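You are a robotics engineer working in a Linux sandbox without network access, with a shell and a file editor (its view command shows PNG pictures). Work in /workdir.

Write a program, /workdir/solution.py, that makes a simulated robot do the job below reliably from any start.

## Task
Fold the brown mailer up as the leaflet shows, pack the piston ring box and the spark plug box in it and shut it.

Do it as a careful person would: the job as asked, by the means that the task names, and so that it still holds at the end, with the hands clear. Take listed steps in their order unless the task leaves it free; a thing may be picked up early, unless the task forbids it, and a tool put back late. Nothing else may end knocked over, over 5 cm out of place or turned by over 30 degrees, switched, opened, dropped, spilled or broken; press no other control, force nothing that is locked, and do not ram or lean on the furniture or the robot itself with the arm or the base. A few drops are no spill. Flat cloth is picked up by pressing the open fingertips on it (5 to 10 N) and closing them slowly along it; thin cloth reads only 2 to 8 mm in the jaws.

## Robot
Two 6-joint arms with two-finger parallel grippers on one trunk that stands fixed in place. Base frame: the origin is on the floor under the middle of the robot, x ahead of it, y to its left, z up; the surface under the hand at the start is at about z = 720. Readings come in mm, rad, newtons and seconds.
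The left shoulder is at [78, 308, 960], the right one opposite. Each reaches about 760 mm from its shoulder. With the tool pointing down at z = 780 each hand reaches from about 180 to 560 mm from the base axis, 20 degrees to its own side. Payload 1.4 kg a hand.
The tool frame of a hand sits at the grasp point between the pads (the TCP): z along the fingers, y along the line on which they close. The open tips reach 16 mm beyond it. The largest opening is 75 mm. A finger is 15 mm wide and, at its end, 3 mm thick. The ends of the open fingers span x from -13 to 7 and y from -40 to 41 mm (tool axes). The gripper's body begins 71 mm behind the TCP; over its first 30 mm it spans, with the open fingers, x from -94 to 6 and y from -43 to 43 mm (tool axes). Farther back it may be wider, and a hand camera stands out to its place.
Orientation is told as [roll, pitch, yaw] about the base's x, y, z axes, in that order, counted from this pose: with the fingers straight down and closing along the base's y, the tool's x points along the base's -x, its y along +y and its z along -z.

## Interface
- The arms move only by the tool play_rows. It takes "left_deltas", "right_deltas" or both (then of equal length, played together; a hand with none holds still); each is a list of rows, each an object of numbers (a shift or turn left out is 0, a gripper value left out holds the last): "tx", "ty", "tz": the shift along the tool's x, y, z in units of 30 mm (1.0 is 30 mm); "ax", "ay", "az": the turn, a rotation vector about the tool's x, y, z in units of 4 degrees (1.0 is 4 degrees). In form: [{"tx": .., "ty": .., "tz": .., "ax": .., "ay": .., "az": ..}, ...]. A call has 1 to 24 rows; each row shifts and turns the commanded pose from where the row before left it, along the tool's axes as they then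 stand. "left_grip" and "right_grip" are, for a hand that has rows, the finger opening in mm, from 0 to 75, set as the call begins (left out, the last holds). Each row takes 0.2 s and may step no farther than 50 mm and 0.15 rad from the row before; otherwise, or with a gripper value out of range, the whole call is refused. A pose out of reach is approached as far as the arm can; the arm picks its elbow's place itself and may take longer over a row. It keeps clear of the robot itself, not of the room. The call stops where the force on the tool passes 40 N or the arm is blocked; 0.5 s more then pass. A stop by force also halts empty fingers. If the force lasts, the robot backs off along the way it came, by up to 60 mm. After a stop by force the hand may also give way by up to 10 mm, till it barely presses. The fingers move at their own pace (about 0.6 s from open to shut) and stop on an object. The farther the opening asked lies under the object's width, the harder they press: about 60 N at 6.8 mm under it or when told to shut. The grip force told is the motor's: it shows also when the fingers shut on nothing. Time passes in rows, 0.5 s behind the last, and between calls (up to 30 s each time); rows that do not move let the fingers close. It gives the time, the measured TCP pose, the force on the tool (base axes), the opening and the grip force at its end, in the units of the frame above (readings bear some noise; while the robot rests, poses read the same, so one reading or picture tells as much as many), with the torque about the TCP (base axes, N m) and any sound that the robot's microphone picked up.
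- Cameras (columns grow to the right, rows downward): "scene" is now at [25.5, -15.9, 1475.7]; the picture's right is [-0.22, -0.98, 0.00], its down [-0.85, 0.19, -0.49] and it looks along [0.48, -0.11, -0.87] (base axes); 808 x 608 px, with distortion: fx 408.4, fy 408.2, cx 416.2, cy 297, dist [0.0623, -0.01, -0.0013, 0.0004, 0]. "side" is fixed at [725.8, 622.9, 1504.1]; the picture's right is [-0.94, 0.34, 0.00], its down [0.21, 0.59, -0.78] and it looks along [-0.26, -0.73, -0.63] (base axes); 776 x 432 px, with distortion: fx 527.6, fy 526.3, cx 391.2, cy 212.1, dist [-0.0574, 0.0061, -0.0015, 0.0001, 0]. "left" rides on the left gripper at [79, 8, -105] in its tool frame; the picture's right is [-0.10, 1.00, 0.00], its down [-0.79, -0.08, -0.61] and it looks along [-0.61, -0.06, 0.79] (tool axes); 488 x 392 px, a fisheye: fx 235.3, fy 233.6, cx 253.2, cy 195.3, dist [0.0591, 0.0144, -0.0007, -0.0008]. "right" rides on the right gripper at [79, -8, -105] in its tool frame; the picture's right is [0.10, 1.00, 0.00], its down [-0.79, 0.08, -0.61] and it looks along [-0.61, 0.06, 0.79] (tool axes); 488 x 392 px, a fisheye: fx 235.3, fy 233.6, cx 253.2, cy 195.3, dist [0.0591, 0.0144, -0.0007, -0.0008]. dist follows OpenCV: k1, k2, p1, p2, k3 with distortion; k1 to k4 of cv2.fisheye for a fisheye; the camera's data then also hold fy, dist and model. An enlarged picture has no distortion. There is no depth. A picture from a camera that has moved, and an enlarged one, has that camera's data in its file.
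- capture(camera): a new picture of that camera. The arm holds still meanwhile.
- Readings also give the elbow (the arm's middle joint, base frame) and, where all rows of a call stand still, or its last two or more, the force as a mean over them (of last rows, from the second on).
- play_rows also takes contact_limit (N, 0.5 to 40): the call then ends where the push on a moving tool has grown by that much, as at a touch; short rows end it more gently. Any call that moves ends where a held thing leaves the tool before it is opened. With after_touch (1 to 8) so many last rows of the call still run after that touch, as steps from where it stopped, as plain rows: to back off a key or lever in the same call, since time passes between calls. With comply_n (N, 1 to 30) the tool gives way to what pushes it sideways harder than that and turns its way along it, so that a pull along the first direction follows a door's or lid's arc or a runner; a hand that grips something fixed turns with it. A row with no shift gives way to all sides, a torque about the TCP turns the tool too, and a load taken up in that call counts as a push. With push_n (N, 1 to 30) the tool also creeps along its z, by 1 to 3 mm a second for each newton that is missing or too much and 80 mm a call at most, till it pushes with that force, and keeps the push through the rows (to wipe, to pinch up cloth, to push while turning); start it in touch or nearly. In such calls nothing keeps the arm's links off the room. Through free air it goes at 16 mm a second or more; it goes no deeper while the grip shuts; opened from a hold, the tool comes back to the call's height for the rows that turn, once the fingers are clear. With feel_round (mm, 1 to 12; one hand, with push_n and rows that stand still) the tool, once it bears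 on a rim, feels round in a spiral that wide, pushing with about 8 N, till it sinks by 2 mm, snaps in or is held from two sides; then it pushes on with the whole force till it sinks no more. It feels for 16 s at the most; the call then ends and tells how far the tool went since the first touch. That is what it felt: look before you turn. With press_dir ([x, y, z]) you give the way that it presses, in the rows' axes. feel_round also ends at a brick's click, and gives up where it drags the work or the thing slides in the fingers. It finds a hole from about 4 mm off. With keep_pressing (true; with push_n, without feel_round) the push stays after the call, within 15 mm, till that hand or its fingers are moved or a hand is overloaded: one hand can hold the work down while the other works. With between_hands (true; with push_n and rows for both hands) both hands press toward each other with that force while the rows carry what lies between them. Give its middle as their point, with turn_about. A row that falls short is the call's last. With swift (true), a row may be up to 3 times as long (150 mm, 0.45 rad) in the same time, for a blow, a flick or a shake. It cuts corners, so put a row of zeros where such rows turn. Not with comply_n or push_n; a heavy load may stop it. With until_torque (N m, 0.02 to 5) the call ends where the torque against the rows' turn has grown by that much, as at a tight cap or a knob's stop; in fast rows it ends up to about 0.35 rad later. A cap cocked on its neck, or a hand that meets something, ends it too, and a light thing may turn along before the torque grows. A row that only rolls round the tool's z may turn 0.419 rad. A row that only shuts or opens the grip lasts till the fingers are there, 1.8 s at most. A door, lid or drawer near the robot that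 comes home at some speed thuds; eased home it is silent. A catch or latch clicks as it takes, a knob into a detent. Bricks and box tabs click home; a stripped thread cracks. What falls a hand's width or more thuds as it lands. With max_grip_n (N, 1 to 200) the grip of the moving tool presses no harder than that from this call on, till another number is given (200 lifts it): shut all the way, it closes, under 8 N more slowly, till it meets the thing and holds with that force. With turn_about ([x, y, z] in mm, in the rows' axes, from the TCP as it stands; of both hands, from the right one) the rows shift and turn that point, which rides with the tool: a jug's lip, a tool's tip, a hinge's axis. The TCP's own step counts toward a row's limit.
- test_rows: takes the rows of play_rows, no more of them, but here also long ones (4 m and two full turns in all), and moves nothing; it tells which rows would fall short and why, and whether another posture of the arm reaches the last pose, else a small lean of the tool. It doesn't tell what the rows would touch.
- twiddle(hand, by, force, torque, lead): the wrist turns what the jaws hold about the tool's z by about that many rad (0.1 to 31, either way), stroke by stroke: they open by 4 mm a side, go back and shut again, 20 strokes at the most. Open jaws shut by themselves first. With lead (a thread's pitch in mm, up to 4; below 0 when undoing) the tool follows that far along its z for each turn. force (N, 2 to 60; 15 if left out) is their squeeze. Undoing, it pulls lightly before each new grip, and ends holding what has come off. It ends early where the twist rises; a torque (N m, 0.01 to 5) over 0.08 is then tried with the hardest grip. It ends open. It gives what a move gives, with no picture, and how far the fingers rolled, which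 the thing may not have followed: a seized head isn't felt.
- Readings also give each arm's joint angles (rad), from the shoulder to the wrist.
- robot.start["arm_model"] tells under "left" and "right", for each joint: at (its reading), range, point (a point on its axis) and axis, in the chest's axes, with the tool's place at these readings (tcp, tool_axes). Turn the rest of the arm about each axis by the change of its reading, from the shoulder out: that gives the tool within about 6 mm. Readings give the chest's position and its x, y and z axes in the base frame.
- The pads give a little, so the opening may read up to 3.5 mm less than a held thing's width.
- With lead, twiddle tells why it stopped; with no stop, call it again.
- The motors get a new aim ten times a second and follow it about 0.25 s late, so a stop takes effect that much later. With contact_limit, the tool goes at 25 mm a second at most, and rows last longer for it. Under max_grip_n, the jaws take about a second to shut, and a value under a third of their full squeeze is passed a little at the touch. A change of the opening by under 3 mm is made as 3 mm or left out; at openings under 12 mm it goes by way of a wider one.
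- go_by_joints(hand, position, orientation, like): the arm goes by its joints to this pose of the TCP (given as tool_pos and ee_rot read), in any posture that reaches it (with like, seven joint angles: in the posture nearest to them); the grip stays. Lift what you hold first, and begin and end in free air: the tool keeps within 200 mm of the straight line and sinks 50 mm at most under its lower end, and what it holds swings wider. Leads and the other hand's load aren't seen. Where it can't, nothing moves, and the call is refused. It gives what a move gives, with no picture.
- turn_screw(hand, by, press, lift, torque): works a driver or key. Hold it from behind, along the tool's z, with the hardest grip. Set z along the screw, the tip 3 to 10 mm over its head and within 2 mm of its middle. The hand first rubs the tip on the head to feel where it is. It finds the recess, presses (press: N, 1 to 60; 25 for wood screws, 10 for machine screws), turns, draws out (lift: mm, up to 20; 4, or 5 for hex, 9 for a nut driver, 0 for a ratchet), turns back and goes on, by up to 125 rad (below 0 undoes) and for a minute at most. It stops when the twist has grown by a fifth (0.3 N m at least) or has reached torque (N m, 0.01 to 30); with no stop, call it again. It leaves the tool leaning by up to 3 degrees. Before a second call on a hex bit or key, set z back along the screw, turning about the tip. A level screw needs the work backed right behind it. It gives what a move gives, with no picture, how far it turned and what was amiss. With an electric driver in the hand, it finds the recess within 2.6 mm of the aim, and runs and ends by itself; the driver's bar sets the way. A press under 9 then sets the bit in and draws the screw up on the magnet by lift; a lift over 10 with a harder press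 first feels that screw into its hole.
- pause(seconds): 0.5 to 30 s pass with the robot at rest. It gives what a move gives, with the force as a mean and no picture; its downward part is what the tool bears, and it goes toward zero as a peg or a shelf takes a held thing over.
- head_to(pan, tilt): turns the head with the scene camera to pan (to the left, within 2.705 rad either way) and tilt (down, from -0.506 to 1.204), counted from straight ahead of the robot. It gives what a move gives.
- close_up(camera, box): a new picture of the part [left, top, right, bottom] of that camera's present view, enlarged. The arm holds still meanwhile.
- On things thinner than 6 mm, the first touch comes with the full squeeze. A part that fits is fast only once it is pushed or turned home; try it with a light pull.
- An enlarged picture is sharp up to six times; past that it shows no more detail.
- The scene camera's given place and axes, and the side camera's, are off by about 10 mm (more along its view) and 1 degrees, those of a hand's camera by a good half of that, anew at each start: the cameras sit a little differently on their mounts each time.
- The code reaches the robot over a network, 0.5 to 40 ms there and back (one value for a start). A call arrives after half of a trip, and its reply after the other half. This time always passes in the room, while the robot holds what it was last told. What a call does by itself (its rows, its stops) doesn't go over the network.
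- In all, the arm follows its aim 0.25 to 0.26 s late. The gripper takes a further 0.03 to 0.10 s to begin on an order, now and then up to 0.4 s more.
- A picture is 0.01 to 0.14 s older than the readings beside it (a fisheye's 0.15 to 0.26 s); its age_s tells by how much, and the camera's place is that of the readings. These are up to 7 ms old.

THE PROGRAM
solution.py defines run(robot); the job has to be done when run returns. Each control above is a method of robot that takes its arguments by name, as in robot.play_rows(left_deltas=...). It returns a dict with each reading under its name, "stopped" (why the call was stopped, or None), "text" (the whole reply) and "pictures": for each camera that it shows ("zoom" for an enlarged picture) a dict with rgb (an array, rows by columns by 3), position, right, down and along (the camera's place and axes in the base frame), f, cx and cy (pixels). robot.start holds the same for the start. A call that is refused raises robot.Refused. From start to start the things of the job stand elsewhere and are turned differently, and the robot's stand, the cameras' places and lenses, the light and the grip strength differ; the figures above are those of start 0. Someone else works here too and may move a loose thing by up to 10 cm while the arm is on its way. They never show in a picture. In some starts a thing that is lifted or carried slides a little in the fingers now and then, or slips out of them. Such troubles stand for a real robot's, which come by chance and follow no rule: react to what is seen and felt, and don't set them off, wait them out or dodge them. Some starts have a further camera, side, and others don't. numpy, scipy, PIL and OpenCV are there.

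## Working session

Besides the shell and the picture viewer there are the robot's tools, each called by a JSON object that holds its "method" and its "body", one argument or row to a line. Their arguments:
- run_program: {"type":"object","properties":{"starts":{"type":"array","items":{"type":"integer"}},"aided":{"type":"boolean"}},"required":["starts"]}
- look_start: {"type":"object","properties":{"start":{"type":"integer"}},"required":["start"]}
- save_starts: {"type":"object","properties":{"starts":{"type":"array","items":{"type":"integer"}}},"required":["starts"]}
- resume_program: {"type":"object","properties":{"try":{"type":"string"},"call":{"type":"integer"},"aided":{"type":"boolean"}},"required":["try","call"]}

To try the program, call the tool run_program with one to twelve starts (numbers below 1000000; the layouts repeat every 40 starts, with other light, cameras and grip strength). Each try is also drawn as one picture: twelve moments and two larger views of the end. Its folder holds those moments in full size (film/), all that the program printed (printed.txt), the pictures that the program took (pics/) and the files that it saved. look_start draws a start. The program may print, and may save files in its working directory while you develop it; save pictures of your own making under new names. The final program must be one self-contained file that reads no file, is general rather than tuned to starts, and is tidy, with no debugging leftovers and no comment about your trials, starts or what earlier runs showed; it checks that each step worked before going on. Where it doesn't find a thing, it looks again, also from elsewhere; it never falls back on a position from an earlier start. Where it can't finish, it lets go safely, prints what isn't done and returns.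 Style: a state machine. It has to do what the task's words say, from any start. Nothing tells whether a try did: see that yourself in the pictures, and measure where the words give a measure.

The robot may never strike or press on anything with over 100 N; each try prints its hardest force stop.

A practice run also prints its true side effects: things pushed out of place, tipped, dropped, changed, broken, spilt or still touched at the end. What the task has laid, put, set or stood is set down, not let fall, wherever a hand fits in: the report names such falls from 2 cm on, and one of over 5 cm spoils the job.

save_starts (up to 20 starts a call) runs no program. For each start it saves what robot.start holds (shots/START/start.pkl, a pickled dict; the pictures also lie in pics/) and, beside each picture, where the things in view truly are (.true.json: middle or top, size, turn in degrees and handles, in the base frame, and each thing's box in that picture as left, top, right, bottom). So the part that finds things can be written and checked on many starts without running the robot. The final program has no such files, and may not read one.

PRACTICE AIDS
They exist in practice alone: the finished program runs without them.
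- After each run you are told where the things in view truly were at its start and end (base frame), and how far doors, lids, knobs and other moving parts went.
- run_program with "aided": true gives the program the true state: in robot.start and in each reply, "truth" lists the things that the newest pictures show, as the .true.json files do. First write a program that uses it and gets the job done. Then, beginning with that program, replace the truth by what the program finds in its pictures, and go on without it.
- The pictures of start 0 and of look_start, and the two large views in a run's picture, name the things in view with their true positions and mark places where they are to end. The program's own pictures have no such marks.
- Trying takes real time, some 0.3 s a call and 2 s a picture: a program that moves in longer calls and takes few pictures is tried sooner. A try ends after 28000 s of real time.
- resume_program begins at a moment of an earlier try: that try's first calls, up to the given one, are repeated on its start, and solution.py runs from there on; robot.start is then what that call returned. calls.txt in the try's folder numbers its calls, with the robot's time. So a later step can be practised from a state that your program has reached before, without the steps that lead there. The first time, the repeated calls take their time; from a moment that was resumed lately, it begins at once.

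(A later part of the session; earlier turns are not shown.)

```bash
cd /workdir && cat src/p4_motion.py
```

```text
# ------------------------------------------------------------------ moving

BACK_OF_BENCH = (410, 65), (560, 500)      # distance from the front edge and height of the ramp and the leaflet


class Setback(Exception):
    """A step did not go as planned; it can be tried again."""


def rest_spot(name):
    return Spot(vec(290, 420 * SIDES[name], 905), POINTING_DOWN)


def joint_path(corners):
    """Rows of joint angles through the corners, eased at both ends."""
    corners = np.array(corners)
    lengths = abs(np.diff(corners, axis=0) / vec(0.08, 0.08, 0.08, 0.11, 0.11, 0.12)).max(1)
    marks = np.r_[0, np.cumsum(lengths)]
    strides = np.r_[0.5, np.ones(max(0, int(np.ceil(marks[-1] - 1.6)))), 0.6, 0.35, 0.15]
    stations = np.cumsum(strides) / strides.sum() * marks[-1]
    return list(np.transpose([np.interp(stations, marks, joint) for joint in corners.T]))


class Body:
    """Both arms, moved one at a time and kept clear of each other and of the work."""

    def __init__(self, robot):
        self.robot = robot
        self.arms = {side: Arm(name, robot.start) for side, name in ((LEFT, "left"), (RIGHT, "right"))}
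        self.mailer = None
        self.parcels = []
        self.clicks = 0

    def call(self, control, **arguments):
        reply = getattr(self.robot, control)(**arguments)
        self.clicks += "click" in reply["text"]
        if "left_tool_pos" in reply:
            for arm in self.arms.values():
                arm.read(reply)
        return reply

    def other(self, arm):
        return self.arms[RIGHT if arm is self.arms[LEFT] else LEFT]

    def play_together(self, commands, **options):
        rows = {arm.name + "_deltas": arm.rows(poses) for arm, poses in commands.items()}
        length = max(map(len, rows.values()))
        rows = {key: some + [{"tx": 0.0}] * (length - len(some)) for key, some in rows.items()}
        for first in range(0, length, 24):
            reply = self.call("play_rows", **{key: some[first:first + 24] for key, some in rows.items()}, **options)
            options = {}
            if reply["stopped"] or "out of reach" in reply["text"]:
                for arm in commands:
                    arm.start_over()
                raise Setback(reply["stopped"] or "a row fell short")
        return reply

    def play(self, arm, commands, grip=None, squeeze=200):
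        options = {} if grip is None else {arm.name + "_grip": float(grip), "max_grip_n": float(squeeze)}
        return self.play_together({arm: commands}, **options)

    def move(self, arm, spots, pace=12, **options):
        return self.play(arm, arm.follow(spots, pace), **options)

    def work(self, arm, spots, pace=12, **options):
        """Moves through spots that are given in the mailer's frame."""
        return self.move(arm, [self.mailer.placed(spot) for spot in spots], pace, **options)

    def set_grip(self, arm, opening, squeeze=200):
        return self.play(arm, [arm.sent] * (6 if squeeze < 200 else 2), grip=opening, squeeze=squeeze)

    def touch_down(self, arm, spot, force):
        """Sets the fingertips gently on a spot (base frame) and presses down."""
        self.move(arm, [spot.shifted(7 * Z)])
        self.settle(arm, 2.5)
        self.play(arm, arm.follow([replace(spot, force=-3 * Z)], 2.5) + arm.follow([replace(spot, force=-force * Z)], 12))

    def settle(self, arm, within=1.2):
        for _ in range(3):
            if np.linalg.norm(arm.miss()) < within:
                break
            before = arm.motors
            self.play(arm, arm.nudge())
            arm.slack = np.clip(arm.slack + arm.motors - before, -BACKLASH, BACKLASH)

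    def go_by_joints(self, arm, spot):
        """The one move to an absolute pose; after it the commanded pose is known."""
        (tcp, axes), = arm.follow([spot], np.inf)[-1:]
        turned = Rotation.from_matrix(axes @ POINTING_DOWN).as_euler("xyz")
        self.call("go_by_joints", hand=arm.name, position=tcp.tolist(), orientation=turned.tolist(),
                  like=np.insert(arm.wanted, 2, 0).tolist())
        arm.sent = tcp, axes

    def gap_to_back(self, balls):
        """How far the balls are from what stands along the back of the bench."""
        normal, offset = self.edge
        depth, height = balls[:, :3] @ normal - offset, balls[:, 2] - BENCH
        return min((np.hypot(np.maximum(back - depth, 0), np.maximum(height - top, 0)) - balls[:, 3]).min()
                   for back, top in BACK_OF_BENCH)

    def clearance(self, arm, q, gap):
        balls, other = arm_balls(arm.name, q, gap), self.other(arm)
        gaps = [(balls[:, 2] - balls[:, 3]).min() - BENCH, self.gap_to_back(balls), gap_to_trunk(balls) - 5,
                gap_between(balls, arm_balls(other.name, other.wanted, other.gap)) - 10]
        gaps += [parcel.gap_to(balls) for parcel in self.parcels if not parcel.held]
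        if self.mailer:
            gaps += self.mailer.gaps_to(balls).values()
        return min(gaps)

    def route(self, arm, end, gap):
        """The first of a few ways through the air that keeps clear of everything, else the clearest."""
        def raised(q, by):
            tcp, axes = links(arm.name, q)[:2]
            higher, margin = solve(arm.name, tcp + by * Z, axes)
            return higher if margin > 0.05 or by == 0 else None

        start = arm.wanted
        rest = arm.joints_for(rest_spot(arm.name))
        heights = sorted(product((0, 40, 90, 150), repeat=2), key=sum)
        ways = [[start, raised(start, up), *by, raised(end, down), end] for by in ([], [rest]) for up, down in heights]
        ends = [(links(arm.name, q)[0], self.clearance(arm, q, gap)) for q in (start, end)]
        best, best_slack = None, -np.inf
        for corners in ways:
            if any(corner is None for corner in corners):
                continue
            path, slack = joint_path(corners), np.inf
            for q in path[:-1]:
                tcp = links(arm.name, q)[0]
                needed = min(22, *(room + 0.1 * np.linalg.norm(tcp - place) - 3 for place, room in ends))
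                slack = min(slack, self.clearance(arm, q, gap) - needed)
                if slack < min(best_slack, 0):
                    break
            if slack > best_slack:
                best, best_slack = path, slack
            if slack >= 0:
                break
        return best

    def travel(self, arm, spot, grip=None):
        if arm.margin(spot) < -0.05:
            raise OutOfReach(f"the {arm.name} hand cannot reach {spot.point.round()}")
        path = self.route(arm, arm.joints_for(spot), max(arm.gap, grip or 0))
        self.play(arm, arm.swing(path[:-1]) + [arm.step_to(spot)], grip=grip)

    def rest(self, arm):
        self.travel(arm, rest_spot(arm.name))



# ------------------------------------------------------------------ looking

HEAD_PAN, HEAD_TILT = -0.05, 1.05
SHOULDER_PLATE = np.array([(105, y, 850, 68) for y in range(-400, 401, 30)], float)
OWN_HAND_BALLS = 31
GOOD_SHARE, GOOD_PARCEL = 0.62, 0.7


class Watcher(Body):
    """The body with its three cameras, and what they tell of the work and of the arms' own errors."""

    def __init__(self, robot):
        super().__init__(robot)
        pictures = robot.start["pictures"]
        self.belief = Belief()
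        self.casts = {name: colour_cast(pictures[name]) for name in ("scene", *SIDES)}
        self.mounts = {arm.name: fit_mount(Camera.of(pictures[arm.name]).seen_from(*arm.reading)) for arm in self.arms.values()}
        self.head = None

    def adopt(self):
        self.mailer = mailer_of(self.belief.state)
        for arm in self.arms.values():
            arm.offset = arm_error(self.belief.state, arm.name)

    def expect(self, angles, spread=12):
        for hinge, angle in angles.items():
            self.belief.expect(hinge_index(hinge), angle, spread)
        self.adopt()

    def hiding(self, looking=None):
        """Balls for what the robot hides from a camera."""
        balls = [] if looking else [SHOULDER_PLATE]
        for arm in self.arms.values():
            filled = arm_balls(arm.name, arm.joints(), arm.gap)
            balls.append(filled[:OWN_HAND_BALLS] + (0, 0, 0, 3) if arm is looking else filled + (0, 0, 0, 8))
        return np.vstack(balls)

    def head_view(self, point, radius):
        """An enlarged picture of what lies within a radius of a point."""
        size = vec(*self.head.picture["rgb"].shape[1::-1])
        half = np.minimum(self.head.picture["f"] * radius / np.linalg.norm(point - self.head.position) * size / size[1], size / 2)
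        middle = np.clip(self.head.project(point), half, size - half)
        box = np.r_[middle - half, middle + half].round().astype(int).tolist()
        picture = self.call("close_up", camera="scene", box=box)["pictures"]["zoom"]
        return View(Camera.of(picture), self.casts["scene"], self.hiding())

    def hand_view(self, arm):
        time.sleep(0.4)
        picture = self.call("capture", camera=arm.name)["pictures"][arm.name]
        if self.mounts[arm.name][1] < 0.7 and arm.gap > 74:
            anew = fit_mount(Camera.of(picture).seen_from(*arm.reading))
            self.mounts[arm.name] = max(self.mounts[arm.name], anew, key=lambda mount: mount[1])
        self.belief.expect(SLACK[arm.name], 0, SLACK_SPREAD)
        self.belief.loosen(ZEROS[arm.name], 0.03)
        return View(replace(self.mounts[arm.name][0], picture=picture), self.casts[arm.name], self.hiding(arm), arm)

    def explain(self, view, needed=GOOD_SHARE):
        state, information, share = self.belief.fit(view)
        if share >= needed:
            self.belief.accept(state, information)
            self.adopt()
        return share >= needed

    def search_mailer(self):
        """Finds the mailer wherever it is on the bench."""
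        view = self.head_view(vec(440, -60, BENCH), 420)
        for place in self.belief.search(view):
            self.belief.expect(PLACE, place, (10, 10, 4))
            if self.explain(view, 0.5):
                return view
        raise Setback("the mailer is not to be seen")

    def look(self):
        """Sees from the head how the mailer lies after it was touched."""
        view = self.head_view(self.mailer.to_base(vec(0, 50, 50)), 205)
        for place, hinges in (((2.5, 2.5, 1.2), 3.2), ((12, 12, 6), 10)):
            self.belief.loosen(PLACE, place)
            self.belief.loosen(HINGES, hinges)
            if self.explain(view):
                return
        self.search_mailer()

    def sight(self, arm, load=np.zeros((0, 4))):
        """Sees from a hand where its fingers truly are; a mailer that is not where it was is a setback."""
        self.belief.loosen(PLACE, (0.5, 0.5, 0.15))
        self.belief.loosen(HINGES, 0.7)
        view = self.hand_view(arm)
        view.balls = np.vstack([view.balls, load])
        if not self.explain(view, 0.5):
            before = self.mailer
            self.look()
            if np.linalg.norm(self.mailer.to_base(FLOOR_CORNERS) - before.to_base(FLOOR_CORNERS), axis=1).max() > 10:
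                raise Setback("the mailer has moved")
            self.explain(view, 0.35)
        return view

    def look_at_parcel(self, parcel):
        """Finds a box from the head: where it was, else anywhere on the bench; says whether it is there."""
        for anywhere in (False, True):
            if anywhere:
                view = self.head_view(vec(520, 40, BENCH), 380)
                found, score = search_parcel(view, view.camera(self.belief.state), parcel)
                if score < 0.3:
                    return False
                parcel.centre = found.centre
            if parcel.centre is not None:
                view = self.head_view(parcel.centre, 130)
                found, score = fit_parcel(view, view.camera(self.belief.state), parcel, 24)
                if score > GOOD_PARCEL:
                    parcel.centre, parcel.yaw = found.centre, found.yaw
                    return True
        return False

    def look_at_parcels(self):
        for parcel in self.parcels:
            if not parcel.packed and not self.look_at_parcel(parcel):
                raise Setback(f"the {parcel.name} is not to be seen")

    def survey(self):
        """Takes the hands out of the view, then finds the mailer, the boxes and the bench's edge."""
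        for arm in self.arms.values():
            self.go_by_joints(arm, rest_spot(arm.name))
        self.call("head_to", pan=HEAD_PAN, tilt=HEAD_TILT)
        self.head = Camera.of(self.call("capture", camera="scene")["pictures"]["scene"])
        self.belief.state[PLACE] = 400, -100, -90
        view = self.search_mailer()
        self.look()
        self.look_at_parcels()
        on_bench = np.array([thing.centre for thing in (self.mailer, *self.parcels)])
        self.edge = find_bench_edge(view, view.camera(self.belief.state), on_bench)[1:]

    def calibrate(self, arm):
        """A look at the flat blank from two sides tells the arm's errors."""
        side = SIDES[arm.name]
        x, y, _ = self.mailer.to_base(40 * Y)
        point = vec(np.clip(x, 360, 430), side * np.clip(side * y + 70, -40, 250), BENCH + 110)
        away = bearing(point - arm_base(arm.name))
        for swing, tilt in ((0, 5), (50 * side, 30)):
            self.travel(arm, Spot(point, lean(away - swing, tilt, away + 180 + swing)), grip=75)
            self.sight(arm)
        self.rest(arm)
```

```bash
cd /workdir && sed -n 1,350p src/p5_job.py
```

```text
# ------------------------------------------------------------------ the job

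WORK_YAW = -90
TO_FRONT, TO_BACK = 270, 90
DRAG_POINTS = [(0, 0), (0, 158), (0, 232)] + [(side * x, y) for side in (LEFT, RIGHT) for x, y in
                                              ((180, 0), (115, 0), (102, -77), (102, 77), (97, 163))]


SETTING_TIME = 12
PACKING_TILT = 38
FOLD_DEPTH, FOLD_SLANT = 36, 15
FLAP_END, FORK_GAP, ROLL_GAP = 207.8, 40, 52


@dataclass
class Stroke:
    """How the left hand pushes a panel round; the right hand does it mirrored.

    A row gives the hinge's angle, the moment it takes (N mm), the point of the blank that is touched,
    and the hand's lean there. `give` is how far the hinge itself yields along Y, in mm for each newton;
    `gain` is by which share the push grows for each mm that the hand lags.
    """
    rows: tuple
    face: int = 1
    give: float = 0.0
    gain: float = 0.0

    def spot(self, side, hinge, angles, effort=0.0, off=0.0):
        keys, *columns = np.transpose(self.rows)
        moment, x, y, toward, tilt, camera = (np.interp(angles[hinge], keys, column) for column in columns)
        point = vec(-side * x, y, 0)
        lever = np.linalg.norm(np.cross(point - PANELS[hinge].pivot, PANELS[hinge].axis))
        axes = lean(toward, tilt, camera) if side == LEFT else lean(180 - toward, tilt, 180 - camera)
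        spot = against(angles, point[:2], axes, effort * moment / lever, off, self.face)
        return replace(spot, point=spot.point + self.give * spot.force * Y)


BACK_WALL = Stroke(((20, 120, -52, 222, 35, 55, 305), (60, 120, -52, 222, 25, 62, 295), (100, 150, -52, 222, 17, 64, 287),
                    (122, 150, -52, 170, 10, 52, 280), (131, 150, -45, 100, 0, 32, 272), (140, 330, -45, 98, 0, 22, 270)))
LID_BACK = Stroke(((62, 0, -20, 232, 65, 50, 245),), face=-1)
FRONT_WALL = Stroke(((40, 160, 20, -78, 52, 31, 199), (85, 160, 20, -94, 34, 43, 217), (120, 160, 20, -94, 31, 39, 234),
                     (152, 160, 20, -94, 48, 33, 238)))
FRONT_EAR = Stroke(((0, 36, -118, -78, 0, 32, 290), (75, 36, -118, -78, 25, 27, 270), (152, 36, -118, -78, 20, 20, 270)))
BACK_EAR = Stroke(((0, 36, -118, 78, 22, 50, 255), (75, 36, -118, 78, 38, 42, 280), (152, 36, -118, 78, 82, 35, 260)))
TUCK_FLAP = Stroke(((0, 400, -15, 254, 4, 60, 267), (25, 270, -15, 254, 5, 52, 268), (45, 170, -15, 253, 5, 45, 269),
                    (90, 120, -15, 249, 22, 32, 249), (122, 110, -15, 248, 40, 30, 244)), give=1.5, gain=0.04)
LID_WING = Stroke(((0, 60, -116, 163, 0, 51, 221), (50, 60, -116, 163, 21, 49, 227), (100, 60, -116, 163, 44, 55, 171),
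                   (153, 60, -116, 163, 84, 62, 143)))
LAST_WING = Stroke(((0, 60, -116, 163, 10, 55, 215), (50, 60, -116, 163, 25, 49, 212), (100, 60, -116, 163, 40, 52, 167),
                    (153, 60, -116, 163, 58, 63, 137)), give=3)


def across_side(side, inward, backward):
    """Fingers that close across a side wall, their tips tilted toward the middle and toward the lid."""
    return about(X, backward) @ lean(outward(-side), inward, TO_FRONT)


def side_angles(side, outer, top, inner):
    return {sided(side, "outer wall"): outer, sided(side, "wall top"): top, sided(side, "inner wall"): inner}


def outward(side):
    """The bearing of one side in the mailer's frame."""
    return 0 if side == RIGHT else 180


def shovel_spot(side, angle):
    """The shut fingers under a side flap, whose end lies on them."""
    tilt, backward, force = (np.interp(angle, (20, 45, 70, 92), values) for values in
                             ((43, 40, 30, 14), (21, 20, 20, 24), (0.3, 1, 1.2, 1.2)))
    axes = across_side(side, tilt, backward)
    place, panel = on_panel(sided(side, "inner wall"), side_angles(side, angle, 0, 0), side * FLAP_END, -24)
    return Spot(place, axes, force * panel[:, 2], pad(axes, 14, -side * X) - 22 * Z)


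def roll_spot(side, top):
    """The inner finger of the open hand behind the inner wall, to push it over the ears."""
    axes = across_side(side, np.interp(top, (0, 45, 90), (14, 8, 0)), 24)
    spot = against(side_angles(side, 91, top, 0), (side * 189, -18), axes, np.interp(top, (0, 25), (1.2, 2.8)))
    return replace(spot, tip=pad(axes, ROLL_GAP, -side * X))


def hold_spot(side, x=48, z=31, slant=25):
    """The hand astride the front wall, which it keeps a little short of upright to let the inner wall pass."""
    return Spot(vec(side * x, -51.8, z), about(X, 2.5) @ lean(outward(-side), slant, outward(side)))


def astride_spot(side, x, z, down=0.0):
    return Spot(vec(side * x, np.interp(z, (10, 34), (-13, -18)), z), across_side(side, 0, 24), -down * Z)


def lid_hold_spot(side, x=66, z=86, slant=64):
    """The hand astride a flat wing, its tips on the lid and the rest of it clear of the tuck flap."""
    return Spot(vec(side * x, 51.5, z), lean(outward(-side), slant, outward(side)))


def fold_spot(side, lid, tuck, gap, down=0.0, closing=0.0):
    """The open hand over the fold between lid and tuck flap, its front finger on the flap."""
    place, _ = on_panel("tuck flap", {"back wall": 90, "lid": lid, "tuck flap": tuck}, 0, 207 + FOLD_DEPTH, -CARD / 2)
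    axes = about(X, max(0, lid + tuck / 2 - 90)) @ lean(outward(-side), FOLD_SLANT, outward(side))
    return Spot(place + 1.5 * Z, axes, down * axes[:, 2] - closing * about(X, lid)[:, 1], pad(axes, gap, -Y))


def lid_spot(side, lid, tilt, gap, closing):
    """The same hand with its back finger on the lid."""
    place, panel = on_panel("lid", {"back wall": 90, "lid": lid}, 0, 207 - FOLD_DEPTH, -CARD / 2)
    axes = about(X, tilt) @ lean(outward(-side), FOLD_SLANT, outward(side))
    return Spot(place + 1.5 * Z, axes, closing * panel[:, 2], pad(axes, gap, Y))


def pad(axes, gap, toward):
    """The end of the pad of that finger which lies toward a direction."""
    return TIP + Y * np.sign(axes[:, 1] @ toward) * gap / 2


def between(first, last, share):
    return Mailer(first.centre + (last.centre - first.centre) * share,
                  first.yaw + wrapped(last.yaw - first.yaw) * share)


class Job(Watcher):
    def __init__(self, robot):
        super().__init__(robot)
        self.parcels = [Parcel("piston ring box", vec(66, 55, 16), True, -19),
                        Parcel("spark plug box", vec(85, 24, 20), False, 34)]
        self.state = "find"
        self.pinning = None

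    def run(self):
        setbacks = 0
        while self.state != "done":
            try:
                self.state, setbacks = self.step(), 0
            except Setback as reason:
                setbacks += 1
                print(f"setback at {self.state}: {reason}")
                if setbacks > self.patience:
                    return
                self.recover()

    patience = 3

    def recover(self):
        """Lets go, takes both hands out of the work and looks at everything anew."""
        for arm in sorted(self.arms.values(), key=lambda arm: SIDES[arm.name] == -(self.pinning or 0)):
            arm.start_over()
            if arm.goal.point[2] < BENCH + 140:
                self.set_grip(arm, min(75, arm.gap + 20))
                self.move(arm, [arm.goal.shifted(-40 * arm.goal.axes[:, 2])])
        self.pinning = None
        for parcel in self.parcels:
            parcel.held = False
        for arm in self.arms.values():
            self.rest(arm)
        self.look_at_parcels()

    def step(self):
        return getattr(self, self.state)()

    # -------------------------------------------------------------- making room

    def find(self):
        self.survey()
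        normal, offset = self.edge
        places = [vec(x, y, BENCH) for x in range(400, 470, 5) for y in range(-120, 45, 5)]
        places = [place for place in places if (Mailer(place, WORK_YAW).to_base(FLOOR_CORNERS) @ normal).min() > offset + 12]
        self.target = Mailer(min(places, key=lambda place: np.hypot(2.5 * (place[0] - 400), place[1] - 20)), WORK_YAW)
        for arm in self.arms.values():
            self.calibrate(arm)
        return "park"

    def room_at(self, arm, spot, gap):
        """How comfortable a spot is for an arm: below 0 it is out of reach or too near the trunk."""
        margin = arm.margin(spot)
        if margin < 0.08:
            return margin - 0.08
        balls = arm_balls(arm.name, arm.joints_for(spot), gap)
        return min(margin - 0.08, (gap_to_trunk(balls) - 20) / 100, (self.gap_to_back(balls) - 10) / 100, 0.25)

    def grasp_spot(self, parcel, camera, tilt):
        """The hand across a box, its tips tilted away from the camera's side."""
        point = vec(*parcel.centre[:2], BENCH + 4 + 6 * np.sin(np.radians(tilt))) - heading(camera) * tilt / 6
        return Spot(point, lean(camera + 180, tilt, camera))

    def grasps(self, parcel, tilts):
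        """The ways to take a box, as (arm, camera bearing, tilt), the best first."""
        found = []
        for arm, quarter, tilt in product(self.arms.values(), range(4), tilts):
            if parcel.size[1 - quarter % 2] > 70:
                continue
            spot = self.grasp_spot(parcel, parcel.yaw + 90 * quarter, tilt)
            room = min(self.room_at(arm, where, 75) for where in (spot, spot.shifted(45 * Z)))
            if room > 0:
                found.append((room - abs(tilt - 20) / 200 - quarter % 2 * 0.3, arm, parcel.yaw + 90 * quarter, tilt))
        return [way[1:] for way in sorted(found, key=lambda way: -way[0])]

    def out_of_the_way(self, parcel, centre):
        x, y, _ = self.target.from_base(centre)
        radius = np.linalg.norm(parcel.size[:2]) / 2
        if y < 185 + radius and abs(x) < 310 + radius:
            return False
        ball = vec(*centre[:2], BENCH, radius)[None]
        return all(min(between(self.mailer, self.target, share).gaps_to(ball).values()) > 18
                   for share in np.linspace(0, 1, 5))

    def parking_spot(self, parcel, arm, tilt):
        """The hand's spot at the nearest free place on the bench that is out of the way."""
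        normal, offset = self.edge
        base, others = arm_base(arm.name), [other for other in self.parcels if other is not parcel]
        places = [vec(x, y, BENCH) for x in range(400, 720, 15) for y in range(-150, 420, 15)]
        for centre in sorted(places, key=lambda place: np.linalg.norm(place - arm_base("left"))):
            if not 45 < normal @ centre - offset < 350 or any(
                    np.linalg.norm((centre - other.centre)[:2]) < 105 for other in others):
                continue
            spot = self.grasp_spot(replace(parcel, centre=centre), bearing(base - centre), tilt)
            if self.out_of_the_way(parcel, centre) and self.room_at(arm, spot, 75) > 0:
                return spot
        return None

    def take_parcel(self, parcel, arm, camera, tilt):
        spot = self.grasp_spot(parcel, camera, tilt)
        self.travel(arm, spot.shifted(45 * Z), grip=75)
        view = self.sight(arm)
        found, score = fit_parcel(view, view.camera(self.belief.state), parcel, 16)
        print("parcel from hand", score, found.centre - parcel.centre, found.yaw - parcel.yaw)
        if score > GOOD_PARCEL:
            camera += wrapped(found.yaw - parcel.yaw, 90)
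            parcel.centre, parcel.yaw = found.centre, found.yaw
            spot = self.grasp_spot(parcel, camera, tilt)
        self.move(arm, [spot.shifted(20 * Z)])
        self.settle(arm, 2)
        self.move(arm, [spot])
        self.settle(arm, 2)
        self.set_grip(arm, 0, squeeze=14)
        self.tell(arm, "gripped")
        parcel.held = True

    def park(self):
        for parcel in self.parcels:
            if self.out_of_the_way(parcel, parcel.centre) and self.grasps(parcel, [30]):
                continue
            for arm, camera, tilt in self.grasps(parcel, [10, 20, 30, 40, 48]):
                place = self.parking_spot(parcel, arm, tilt)
                if place is not None:
                    break
            print(parcel.name, arm.name, camera, tilt, place.point)
            self.take_parcel(parcel, arm, camera, tilt)
            self.move(arm, [arm.goal.shifted(32 * Z), place.shifted(32 * Z), place.shifted(5 * Z)], pace=25)
            self.move(arm, [replace(place, force=-2 * Z)], pace=4)
            self.tell(arm, "down")
            self.set_grip(arm, 75)
            parcel.held, parcel.centre = False, vec(*place.tcp[:2], parcel.centre[2])
            self.move(arm, [place.shifted(45 * Z)])
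            self.rest(arm)
            self.look_at_parcel(parcel)
            print(parcel.centre, parcel.yaw)
        return "drag"

    def drag_spots(self, arm, point, swing, poses):
        """One fingertip on a point of the blank, for each of the blank's poses; the hand leans, to be soft."""
        spots = []
        for pose in poses:
            place = pose.to_base(vec(*point, CARD))
            away = bearing(place - arm_base(arm.name))
            spots.append(standing(place, lean(away + swing, 42, away + 180)))
        return spots

    def drag_holds(self, poses):
        """For both arms the spots from which they can slide the blank through the poses."""
        choices = []
        for arm in self.arms.values():
            holds = []
            for point, swing in product(DRAG_POINTS, (-90, -45, 0, 45, 90)):
                spots = self.drag_spots(arm, point, swing, poses)
                holds.append((min(self.room_at(arm, spot, 0) for spot in spots), point, swing, spots))
            holds = sorted(holds, key=lambda hold: -hold[0])[:20]
            choices.append([(*hold[:3], [arm_balls(arm.name, arm.joints_for(spot), 0) for spot in hold[3]]) for hold in holds])

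        def merit(pair):
            left, right = pair
            apart = min(gap_between(*balls) for balls in zip(left[3], right[3]))
            spread = np.linalg.norm(np.subtract(left[1], right[1]))
            return min(left[0], right[0], (apart - 40) / 100, (spread - 150) / 500) + spread / 5000

        return [hold[1:3] for hold in max(product(*choices), key=merit)]

    def slide(self, paths):
        """Both fingertips press on the blank and carry it along their paths."""
        commands = {}
        for arm, spots in paths.items():
            pulls = [unit(new.point - old.point) * min(3.3, 1.1 * row + 1) for row, (old, new) in enumerate(zip(spots, spots[1:]))]
            commands[arm] = [arm.step_to(replace(spot, force=pull - 6 * Z)) for spot, pull in zip(spots, pulls + pulls[-1:])]
        self.play_together(commands)

    def drag(self):
        for _ in range(4):
            way = self.target.centre - self.mailer.centre
            if np.linalg.norm(way) < 15 and abs(wrapped(self.target.yaw - self.mailer.yaw)) < 3:
                break
            poses = [between(self.mailer, self.target, share) for share in np.linspace(0, 1, 21)]
            holds = zip(self.arms.values(), self.drag_holds(poses[::5]))
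            paths = {arm: self.drag_spots(arm, *hold, poses) for arm, hold in holds}
            for arm, spots in paths.items():
                self.travel(arm, spots[0].shifted(45 * Z), grip=0)
                self.sight(arm)
            for arm, spots in paths.items():
                self.touch_down(arm, spots[0], 6)
            self.slide(paths)
            for arm in paths:
                self.tell(arm, "dragged")
            ends = {arm: arm.spot(arm.goal.tip).point * (1, 1, 0) + spots[-1].point * Z for arm, spots in paths.items()}
            self.play_together({arm: arm.follow([replace(arm.goal, point=end + up * Z, force=-down * Z)
                                                 for up, down in ((0, 4), (8, 0), (40, 0))], 15) for arm, end in ends.items()})
            for arm in paths:
                self.rest(arm)
            self.search_mailer()
            self.look()
        return "back_wall"

    # -------------------------------------------------------------- strokes

    def pin(self, side, spot, gap, force=16):
        """Holds the mailer down with one hand."""
        arm = self.arms[side]
        self.unpin()
        self.make_way(self.other(arm))
        self.travel(arm, self.mailer.placed(spot.shifted(-25 * spot.axes[:, 2])), grip=gap)
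        self.sight(arm)
        self.touch_down(arm, self.mailer.placed(spot), force)
        self.tell(arm, "pin")
        self.pinning = side

    def make_way(self, arm):
        side = SIDES[arm.name]
        self.travel(arm, self.mailer.placed(Spot(vec(-side * 215, -20, 150), lean(0, 0, 270 - side * 20))))

    def unpin(self):
        if self.pinning:
            arm, self.pinning = self.arms[self.pinning], None
            if arm.goal.point[2] < BENCH + 15:
                self.move(arm, [arm.goal.shifted(0 * Z), arm.goal.shifted(15 * Z)])
            else:
                self.move(arm, [arm.goal.shifted(0 * Z)])
                self.set_grip(arm, 24)
                self.move(arm, [arm.goal.shifted(48 * Z if arm.goal.point[2] < BENCH + HEIGHT else -80 * arm.goal.axes[:, 2])])

    def catch_edge(self, arm, spot, out, push):
        """Lands the outer finger beside an edge of the flat card and presses its pad on that edge."""
        landing = spot.shifted(4.5 * out)
        self.travel(arm, self.mailer.placed(landing.shifted(30 * Z)), grip=FORK_GAP)
```

```bash
cd /workdir && sed -n 351,700p src/p5_job.py
```

```text
        self.sight(arm)
        self.work(arm, [landing.shifted(7 * Z)])
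        self.settle(arm)
        self.work(arm, [replace(landing, force=-4 * Z)], pace=2.5)
        self.work(arm, [replace(spot, force=-down * Z - push * out) for down in (4, 3, 2, 1)], pace=2)

    def lift_ear(self, arm, ear, point):
        """Friction carries the ear's edge up with the pad that presses on it."""
        axes, push, path = lean(0, 10, TO_FRONT), 3.6, []
        tip = pad(axes, FORK_GAP, -X)
        self.catch_edge(arm, Spot(vec(*point, 0), axes, tip=tip), -X, push)
        for angle in steps(0, 42, 6):
            place, panel = on_panel(ear, {**self.mailer.angles, ear: angle}, *point)
            path.append(Spot(place - Z, axes, panel @ (0.8 * min(1, angle / 15) * Z + push * X), tip))
        self.work(arm, path, pace=5)
        self.work(arm, [path[-1].shifted(0 * Z), path[-1].shifted(-18 * X)])
        self.expect({ear: 17})
        self.look()

    def drive(self, arm, path, angles, effort, gain, **options):
        """Follows path(angle, effort) and pushes the harder the more the hand lags; gives the effort that it took."""
        for piece in np.array_split(angles, max(1, len(angles) // 2 * (gain > 0))):
            for _ in range(4):
                self.work(arm, [path(angle, effort) for angle in piece], pace=14, **options)
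                lag, piece, options = gain * arm.miss() @ unit(arm.goal.force), piece[-1:], {}
                effort = np.clip(effort + lag, effort / 1.5, 2.2)
                if lag < 0.22:
                    break
        return effort

    def push(self, side, hinge, stroke, aim, goal, effort):
        """Pushes a panel on to `aim`, from where its hinge springs back to about `goal`."""
        def spot(angle, effort=0.0, off=0.0):
            return stroke.spot(side, hinge, {**self.mailer.angles, hinge: angle}, effort, off)

        arm, now = self.arms[side], self.mailer.angles[hinge]
        first = spot(now, off=10)
        self.travel(arm, self.mailer.placed(first.shifted(-35 * first.axes[:, 2])), grip=0)
        self.sight(arm)
        self.work(arm, [first])
        self.settle(arm, 2.5)
        effort = self.drive(arm, lambda angle, effort: spot(angle, effort * min(1, (angle - now) / 40)),
                            steps(now, aim, 6), effort, stroke.gain)
        self.tell(arm, "pushed")
        self.peek("pushed")
        if aim > goal + 20:
            self.call("pause", seconds=SETTING_TIME)
        last = spot(goal, off=10)
        self.work(arm, [spot(angle, 0.4 * effort * (angle == aim)) for angle in steps(aim, goal, 8)]
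                  + [last, last.shifted(-35 * last.axes[:, 2])], pace=16)
        self.expect({hinge: (2 * goal + now) / 3}, 8 + abs(goal - now) / 4)
        self.look()

    def crease(self, side, hinge, stroke, enough):
        """Folds a panel far over, so that it stays about square."""
        for effort in (1, 1.3):
            if self.mailer.angles[hinge] < enough:
                self.push(side, hinge, stroke, stroke.rows[-1][0], 88, effort)

    # -------------------------------------------------------------- folding

    def ear_hold(self, wall, side, wall_angle, ear_angle, swivel, depth=26.0):
        """The hand astride an ear, its fingers turned by `swivel` toward the wall's foot."""
        end = 1 if wall == "back wall" else -1
        ear = sided(side, wall.replace("wall", "ear"))
        place, axes = on_panel(ear, {wall: wall_angle, ear: ear_angle}, side * (EAR_HINGE + depth), end * 79)
        swivelled = axes @ about(Z, end * side * swivel)
        return Spot(place, np.c_[-swivelled[:, 1], side * swivelled[:, 2], -side * swivelled[:, 0]])

    def raise_wall(self, wall):
        """The left ear, lifted a little, is the handle by which a flat wall is bent up."""
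        def hold(angle, depth=26.0):
            return self.ear_hold(wall, LEFT, angle, 33, np.interp(angle, [10, 45, 88], [0, 21, 38]), depth)

        arm, end = self.arms[LEFT], 1 if wall == "back wall" else -1
        ear = sided(LEFT, wall.replace("wall", "ear"))
        self.pin(RIGHT, standing(vec(0, 5 * end, CARD), lean(150, 28, 0)), 0, 20)
        if self.mailer.angles[ear] < 10:
            self.lift_ear(arm, ear, (-128.4, end * 75))
        gap, axes = 30, self.ear_hold(wall, LEFT, 0, 30, 0).axes
        under = [Spot(vec(x, end * 79, z), axes, tip=pad(axes, gap, -Z)) for x, z in ((-150, 22), (-136, 4.5), (-112, 4.5))]
        self.travel(arm, self.mailer.placed(under[0]), grip=gap)
        self.sight(arm)
        self.work(arm, under[1:2])
        self.settle(arm)
        self.work(arm, under[2:] + [hold(0)], pace=6)
        self.set_grip(arm, 2)
        self.work(arm, [hold(angle) for angle in steps(0, 90, 6)], pace=8)
        self.call("pause", seconds=5)
        self.work(arm, [hold(angle) for angle in steps(90, 46, 8)], pace=8)
        self.set_grip(arm, 20)
        self.work(arm, [hold(46).shifted(-45 * hold(46).axes[:, 2])])
        self.expect({wall: 36, ear: 20})
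        self.look()

    def pin_flap(self, side):
        if self.pinning != side or self.arms[side].gap < 60:
            self.pin(side, standing(vec(side * 190, 0, CARD), lean(outward(-side), 28, outward(side))), 66, 18)

    def back_wall(self):
        if self.mailer.angles["back wall"] < 30:
            self.raise_wall("back wall")
            return "back_wall"
        self.pin_flap(RIGHT)
        self.expect({sided(side, "back ear"): -5 for side in (LEFT, RIGHT)})
        self.crease(LEFT, "back wall", BACK_WALL, 85.5)
        self.push(LEFT, "back wall", LID_BACK, 62, 70, 0)
        return "front_wall"

    def front_wall(self):
        if self.mailer.angles["front wall"] < 30:
            self.raise_wall("front wall")
            return "front_wall"
        self.pin_flap(RIGHT)
        self.crease(LEFT, "front wall", FRONT_WALL, 77)
        return "left_ears"

    def ears(self, side):
        self.pin_flap(-side)
        self.crease(side, sided(side, "front ear"), FRONT_EAR, 78)
        self.crease(side, sided(side, "back ear"), BACK_EAR, 78)

    def left_ears(self):
        self.ears(LEFT)
        return "right_ears"

    def right_ears(self):
        self.ears(RIGHT)
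        return "right_side"

    def square_up(self, side):
        """Short of upright, the back wall's ears stand too high for the side walls to close over them."""
        for aim in (90, 92, 94):
            if self.mailer.angles["back wall"] < 87:
                self.push(side, "back wall", BACK_WALL, aim, 88, 0)

    def hold(self, side, spot):
        """One hand takes the mailer by its front wall and presses it on the bench."""
        arm = self.arms[side]
        self.unpin()
        self.make_way(self.other(arm))
        self.travel(arm, self.mailer.placed(spot.shifted(55 * Z - 4 * Y)), grip=36)
        self.sight(arm)
        self.work(arm, [spot])
        self.settle(arm)
        self.set_grip(arm, 0, squeeze=40)
        self.move(arm, [replace(arm.spot(), force=-12 * Z)])
        self.tell(arm, "hold")
        self.pinning = side
        self.expect({"front wall": 88}, 4)
        self.look()

    def tip_up(self, level, angles):
        """The holding hand turns the mailer about the edge of its own side."""
        edge, axis = self.mailer.to_base(self.pinning * HALF_WIDTH * X), self.mailer.axes @ Y * self.pinning
        self.move(self.arms[self.pinning], [Spot(edge + about(axis, angle) @ (level.point - edge), about(axis, angle) @ level.axes)
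                                            for angle in angles])

    def raise_side(self, side):
        arm, holder = self.arms[side], self.arms[-side]
        under = shovel_spot(side, 20).shifted(0 * Z)
        self.travel(arm, self.mailer.placed(under.shifted(34 * side * X + 20 * Z)), grip=0)
        self.sight(arm)
        self.work(arm, [under.shifted(34 * side * X)])
        level = holder.goal
        self.tip_up(level, (0, 3, 6, 9, 12))
        self.work(arm, [under])
        self.tip_up(level, (8, 4, 0))
        self.move(holder, [level])
        self.expect(side_angles(side, 13, 7, 6), 5)
        self.look()
        self.work(arm, [shovel_spot(side, angle) for angle in steps(20, 92, 6)], pace=12)
        self.tell(arm, "raised")
        self.call("pause", seconds=SETTING_TIME)

    def roll_side(self, side):
        """The open hand rolls the inner wall over the ears and goes down astride of it."""
        arm = self.arms[side]
        self.work(arm, [roll_spot(side, angle) for angle in steps(0, 90, 8)], grip=ROLL_GAP)
        self.settle(arm, 2)
        self.work(arm, [astride_spot(side, 65, 52, 3), astride_spot(side, 63, 34, 3)], pace=6)
        self.tell(arm, "astride")
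        self.set_grip(arm, 42)
        self.work(arm, [astride_spot(side, 70, 32)])
        self.set_grip(arm, 31)
        self.work(arm, [astride_spot(side, 73, 30), astride_spot(side, 76, 12)], pace=6)
        self.settle(arm, 2)
        self.peek("low")

    def seat_tab(self, side):
        """A squeeze slides the tab over the floor to its slot; a light grip then draws it down till it clicks."""
        arm, clicks = self.arms[side], self.clicks
        for grip, down in ((3, 10), (7, 16), (12, 20), (3, 14), (18, 22)):
            self.set_grip(arm, 0, squeeze=58)
            self.work(arm, [astride_spot(side, 81, 13)], pace=5)
            self.set_grip(arm, 0, squeeze=grip)
            self.work(arm, [astride_spot(side, 81, 11, down)], pace=4)
            self.tell(arm, "pressed")
            self.work(arm, [astride_spot(side, 81, 10)])
            if self.clicks > clicks:
                break
            self.set_grip(arm, 24)
            self.work(arm, [astride_spot(side, 77, 13)])
            self.settle(arm, 2)
        else:
            raise Setback("the tab does not click")
        self.set_grip(arm, 28)
        self.work(arm, [astride_spot(side, 82, 34), astride_spot(side, 82, 80)])
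        self.expect(side_angles(side, 90, 81, 98), 1)

    def fold_side(self, side):
        self.hold(-side, hold_spot(-side))
        self.square_up(side)
        self.raise_side(side)
        self.roll_side(side)
        self.seat_tab(side)
        self.unpin()
        for arm in self.arms.values():
            self.make_way(arm)
        self.look()

    def right_side(self):
        self.fold_side(RIGHT)
        return "left_side"

    def left_side(self):
        self.fold_side(LEFT)
        return "pack"

    # -------------------------------------------------------------- packing

    def put_in(self, parcel, arm):
        """Carries a held box in over a side wall, sees how it sits in the fingers, and sets it down."""
        side, half = SIDES[arm.name], parcel.size[2] / 2
        spot = self.grasp_spot(replace(parcel, centre=vec(parcel.berth, 2, 0)), TO_FRONT, PACKING_TILT).shifted((CARD - BENCH) * Z)
        above = spot.shifted(vec(0, -10, 76))
        self.move(arm, [arm.goal.shifted(90 * Z)], pace=20)
        self.travel(arm, self.mailer.placed(above.shifted(vec(-side * 215 - parcel.berth, 0, 15))))
        self.work(arm, [above], pace=25)
        self.settle(arm, 2.5)
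        parcel.centre, parcel.yaw = self.mailer.to_base(vec(parcel.berth, -8, 76 + CARD + half)) - arm.miss(), self.mailer.yaw + 90
        before, view = arm.spot().point, self.sight(arm, parcel.balls())
        parcel.centre = parcel.centre + arm.spot().point - before
        view.balls = self.hiding(arm)
        found, score = fit_parcel(view, view.camera(self.belief.state), parcel, 16)
        slid = (found.centre - parcel.centre) @ self.mailer.axes[:, 1] * (score > GOOD_PARCEL)
        print("in hand", score, (found.centre - parcel.centre) @ self.mailer.axes, found.yaw - parcel.yaw)
        spot = spot.shifted(-slid * Y)
        self.work(arm, [spot.shifted(66 * Z)])
        self.settle(arm, 1.5)
        self.work(arm, [spot.shifted(6 * Z)], pace=8)
        self.tell(arm, "inside")
        self.work(arm, [spot.shifted(vec(0, 2, 4))])
        self.settle(arm, 1.5)
        self.work(arm, [replace(spot.shifted(2 * Y), force=-2 * Z)], pace=3)
        self.tell(arm, "down")
        self.set_grip(arm, parcel.size[1] + 11)
        parcel.held, parcel.packed = False, True
        parcel.centre = self.mailer.to_base(vec(parcel.berth, 4, CARD + half))
        self.work(arm, [spot.shifted(vec(0, -1, 30)), above])
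        self.sight(arm)
        self.peek("packed")

    def pack(self):
        for parcel in self.parcels:
            if not parcel.packed:
                for arm in self.arms.values():
                    self.rest(arm)
                self.look()
                self.look_at_parcels()
                arm, camera, tilt = self.grasps(parcel, [PACKING_TILT])[0]
                self.take_parcel(parcel, arm, camera, tilt)
                self.put_in(parcel, arm)
        self.make_way(arm)
        self.look()
        return "tuck_flap"

    # -------------------------------------------------------------- shutting

    def hold_lid(self, side):
        arm, spot = self.arms[side], lid_hold_spot(side)
        self.make_way(self.other(arm))
        self.travel(arm, self.mailer.placed(lid_hold_spot(side, 138, 135, 50)), grip=40)
        self.sight(arm)
        self.work(arm, [spot])
        self.settle(arm, 2)
        self.set_grip(arm, 0, squeeze=40)
        self.move(arm, [replace(arm.spot(), force=-14 * Z)])
        self.tell(arm, "hold")
        self.pinning = side

    def tuck_flap(self):
        self.hold_lid(RIGHT)
        self.crease(LEFT, "tuck flap", TUCK_FLAP, 66)
        return "first_wing"

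    def first_wing(self):
        self.crease(LEFT, "left lid wing", LID_WING, 86)
        return "second_wing"

    def second_wing(self):
        self.hold(LEFT, hold_spot(LEFT, 38, 44, 50))
        self.crease(RIGHT, "right lid wing", LAST_WING, 78)
        self.unpin()
        for arm in self.arms.values():
            self.make_way(arm)
        self.look()
        return "shut"

    def shut(self):
        side = LEFT
        arm, lid, tuck = self.arms[side], self.mailer.angles["lid"], self.mailer.angles["tuck flap"]
        first = fold_spot(side, lid, tuck, 54)
        self.travel(arm, self.mailer.placed(first.shifted(25 * Z)), grip=54)
        self.sight(arm)
        self.work(arm, [first.shifted(6 * Z)])
        self.settle(arm, 1.5)
        self.work(arm, [fold_spot(side, lid, angle, 54, 3 * min(1, (angle - tuck) / 15)) for angle in steps(tuck, 105, 6)], pace=6)
        for least, tuck, gap, closing in ((10, 117, 43, 0.7), (25, 127, 33, 2)):
            self.work(arm, [fold_spot(side, max(lid, least), tuck, gap, 2.5, closing)], pace=6, grip=gap, squeeze=12)
        self.tell(arm, str(tuck)); self.peek(str(tuck), True)
        effort = self.drive(arm, lambda angle, effort: fold_spot(side, angle, 127, 33, 1.5, 2.5 * effort),
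                            steps(max(lid, 25), 72, 5), 1, 0.07)
        self.tell(arm, f"72 {effort}"); self.peek("72", True)
        for tilt, gap in ((29, 40), (15, 49), (0, 60)):
            effort = self.drive(arm, lambda angle, effort: lid_spot(side, angle, tilt, gap, 3.5 * effort), [70], effort, 0.07, grip=gap)
            self.tell(arm, f"{gap} {effort}"); self.peek(str(gap), True)
        self.work(arm, [lid_spot(side, angle, 0, 60, 4 * effort) for angle in steps(70, 90, 5)], pace=5)
        self.tell(arm, "90"); self.peek("90", True)
        self.work(arm, [lid_spot(side, 90, 0, 60, 14)])
        self.call("pause", seconds=SETTING_TIME)
        self.tell(arm, "pressed"); self.peek("pressed", True)
        self.work(arm, [lid_spot(side, 90, 0, 60, 0), lid_spot(side, 90, 0, 60, 0).shifted(50 * Z)], pace=8)
        self.make_way(arm)
        self.expect({"lid": 85, "tuck flap": 90})
        self.look()
        self.call("pause", seconds=20)
        self.peek("end", True)
        return "done"


def run(robot):
    Job(robot).run()
```

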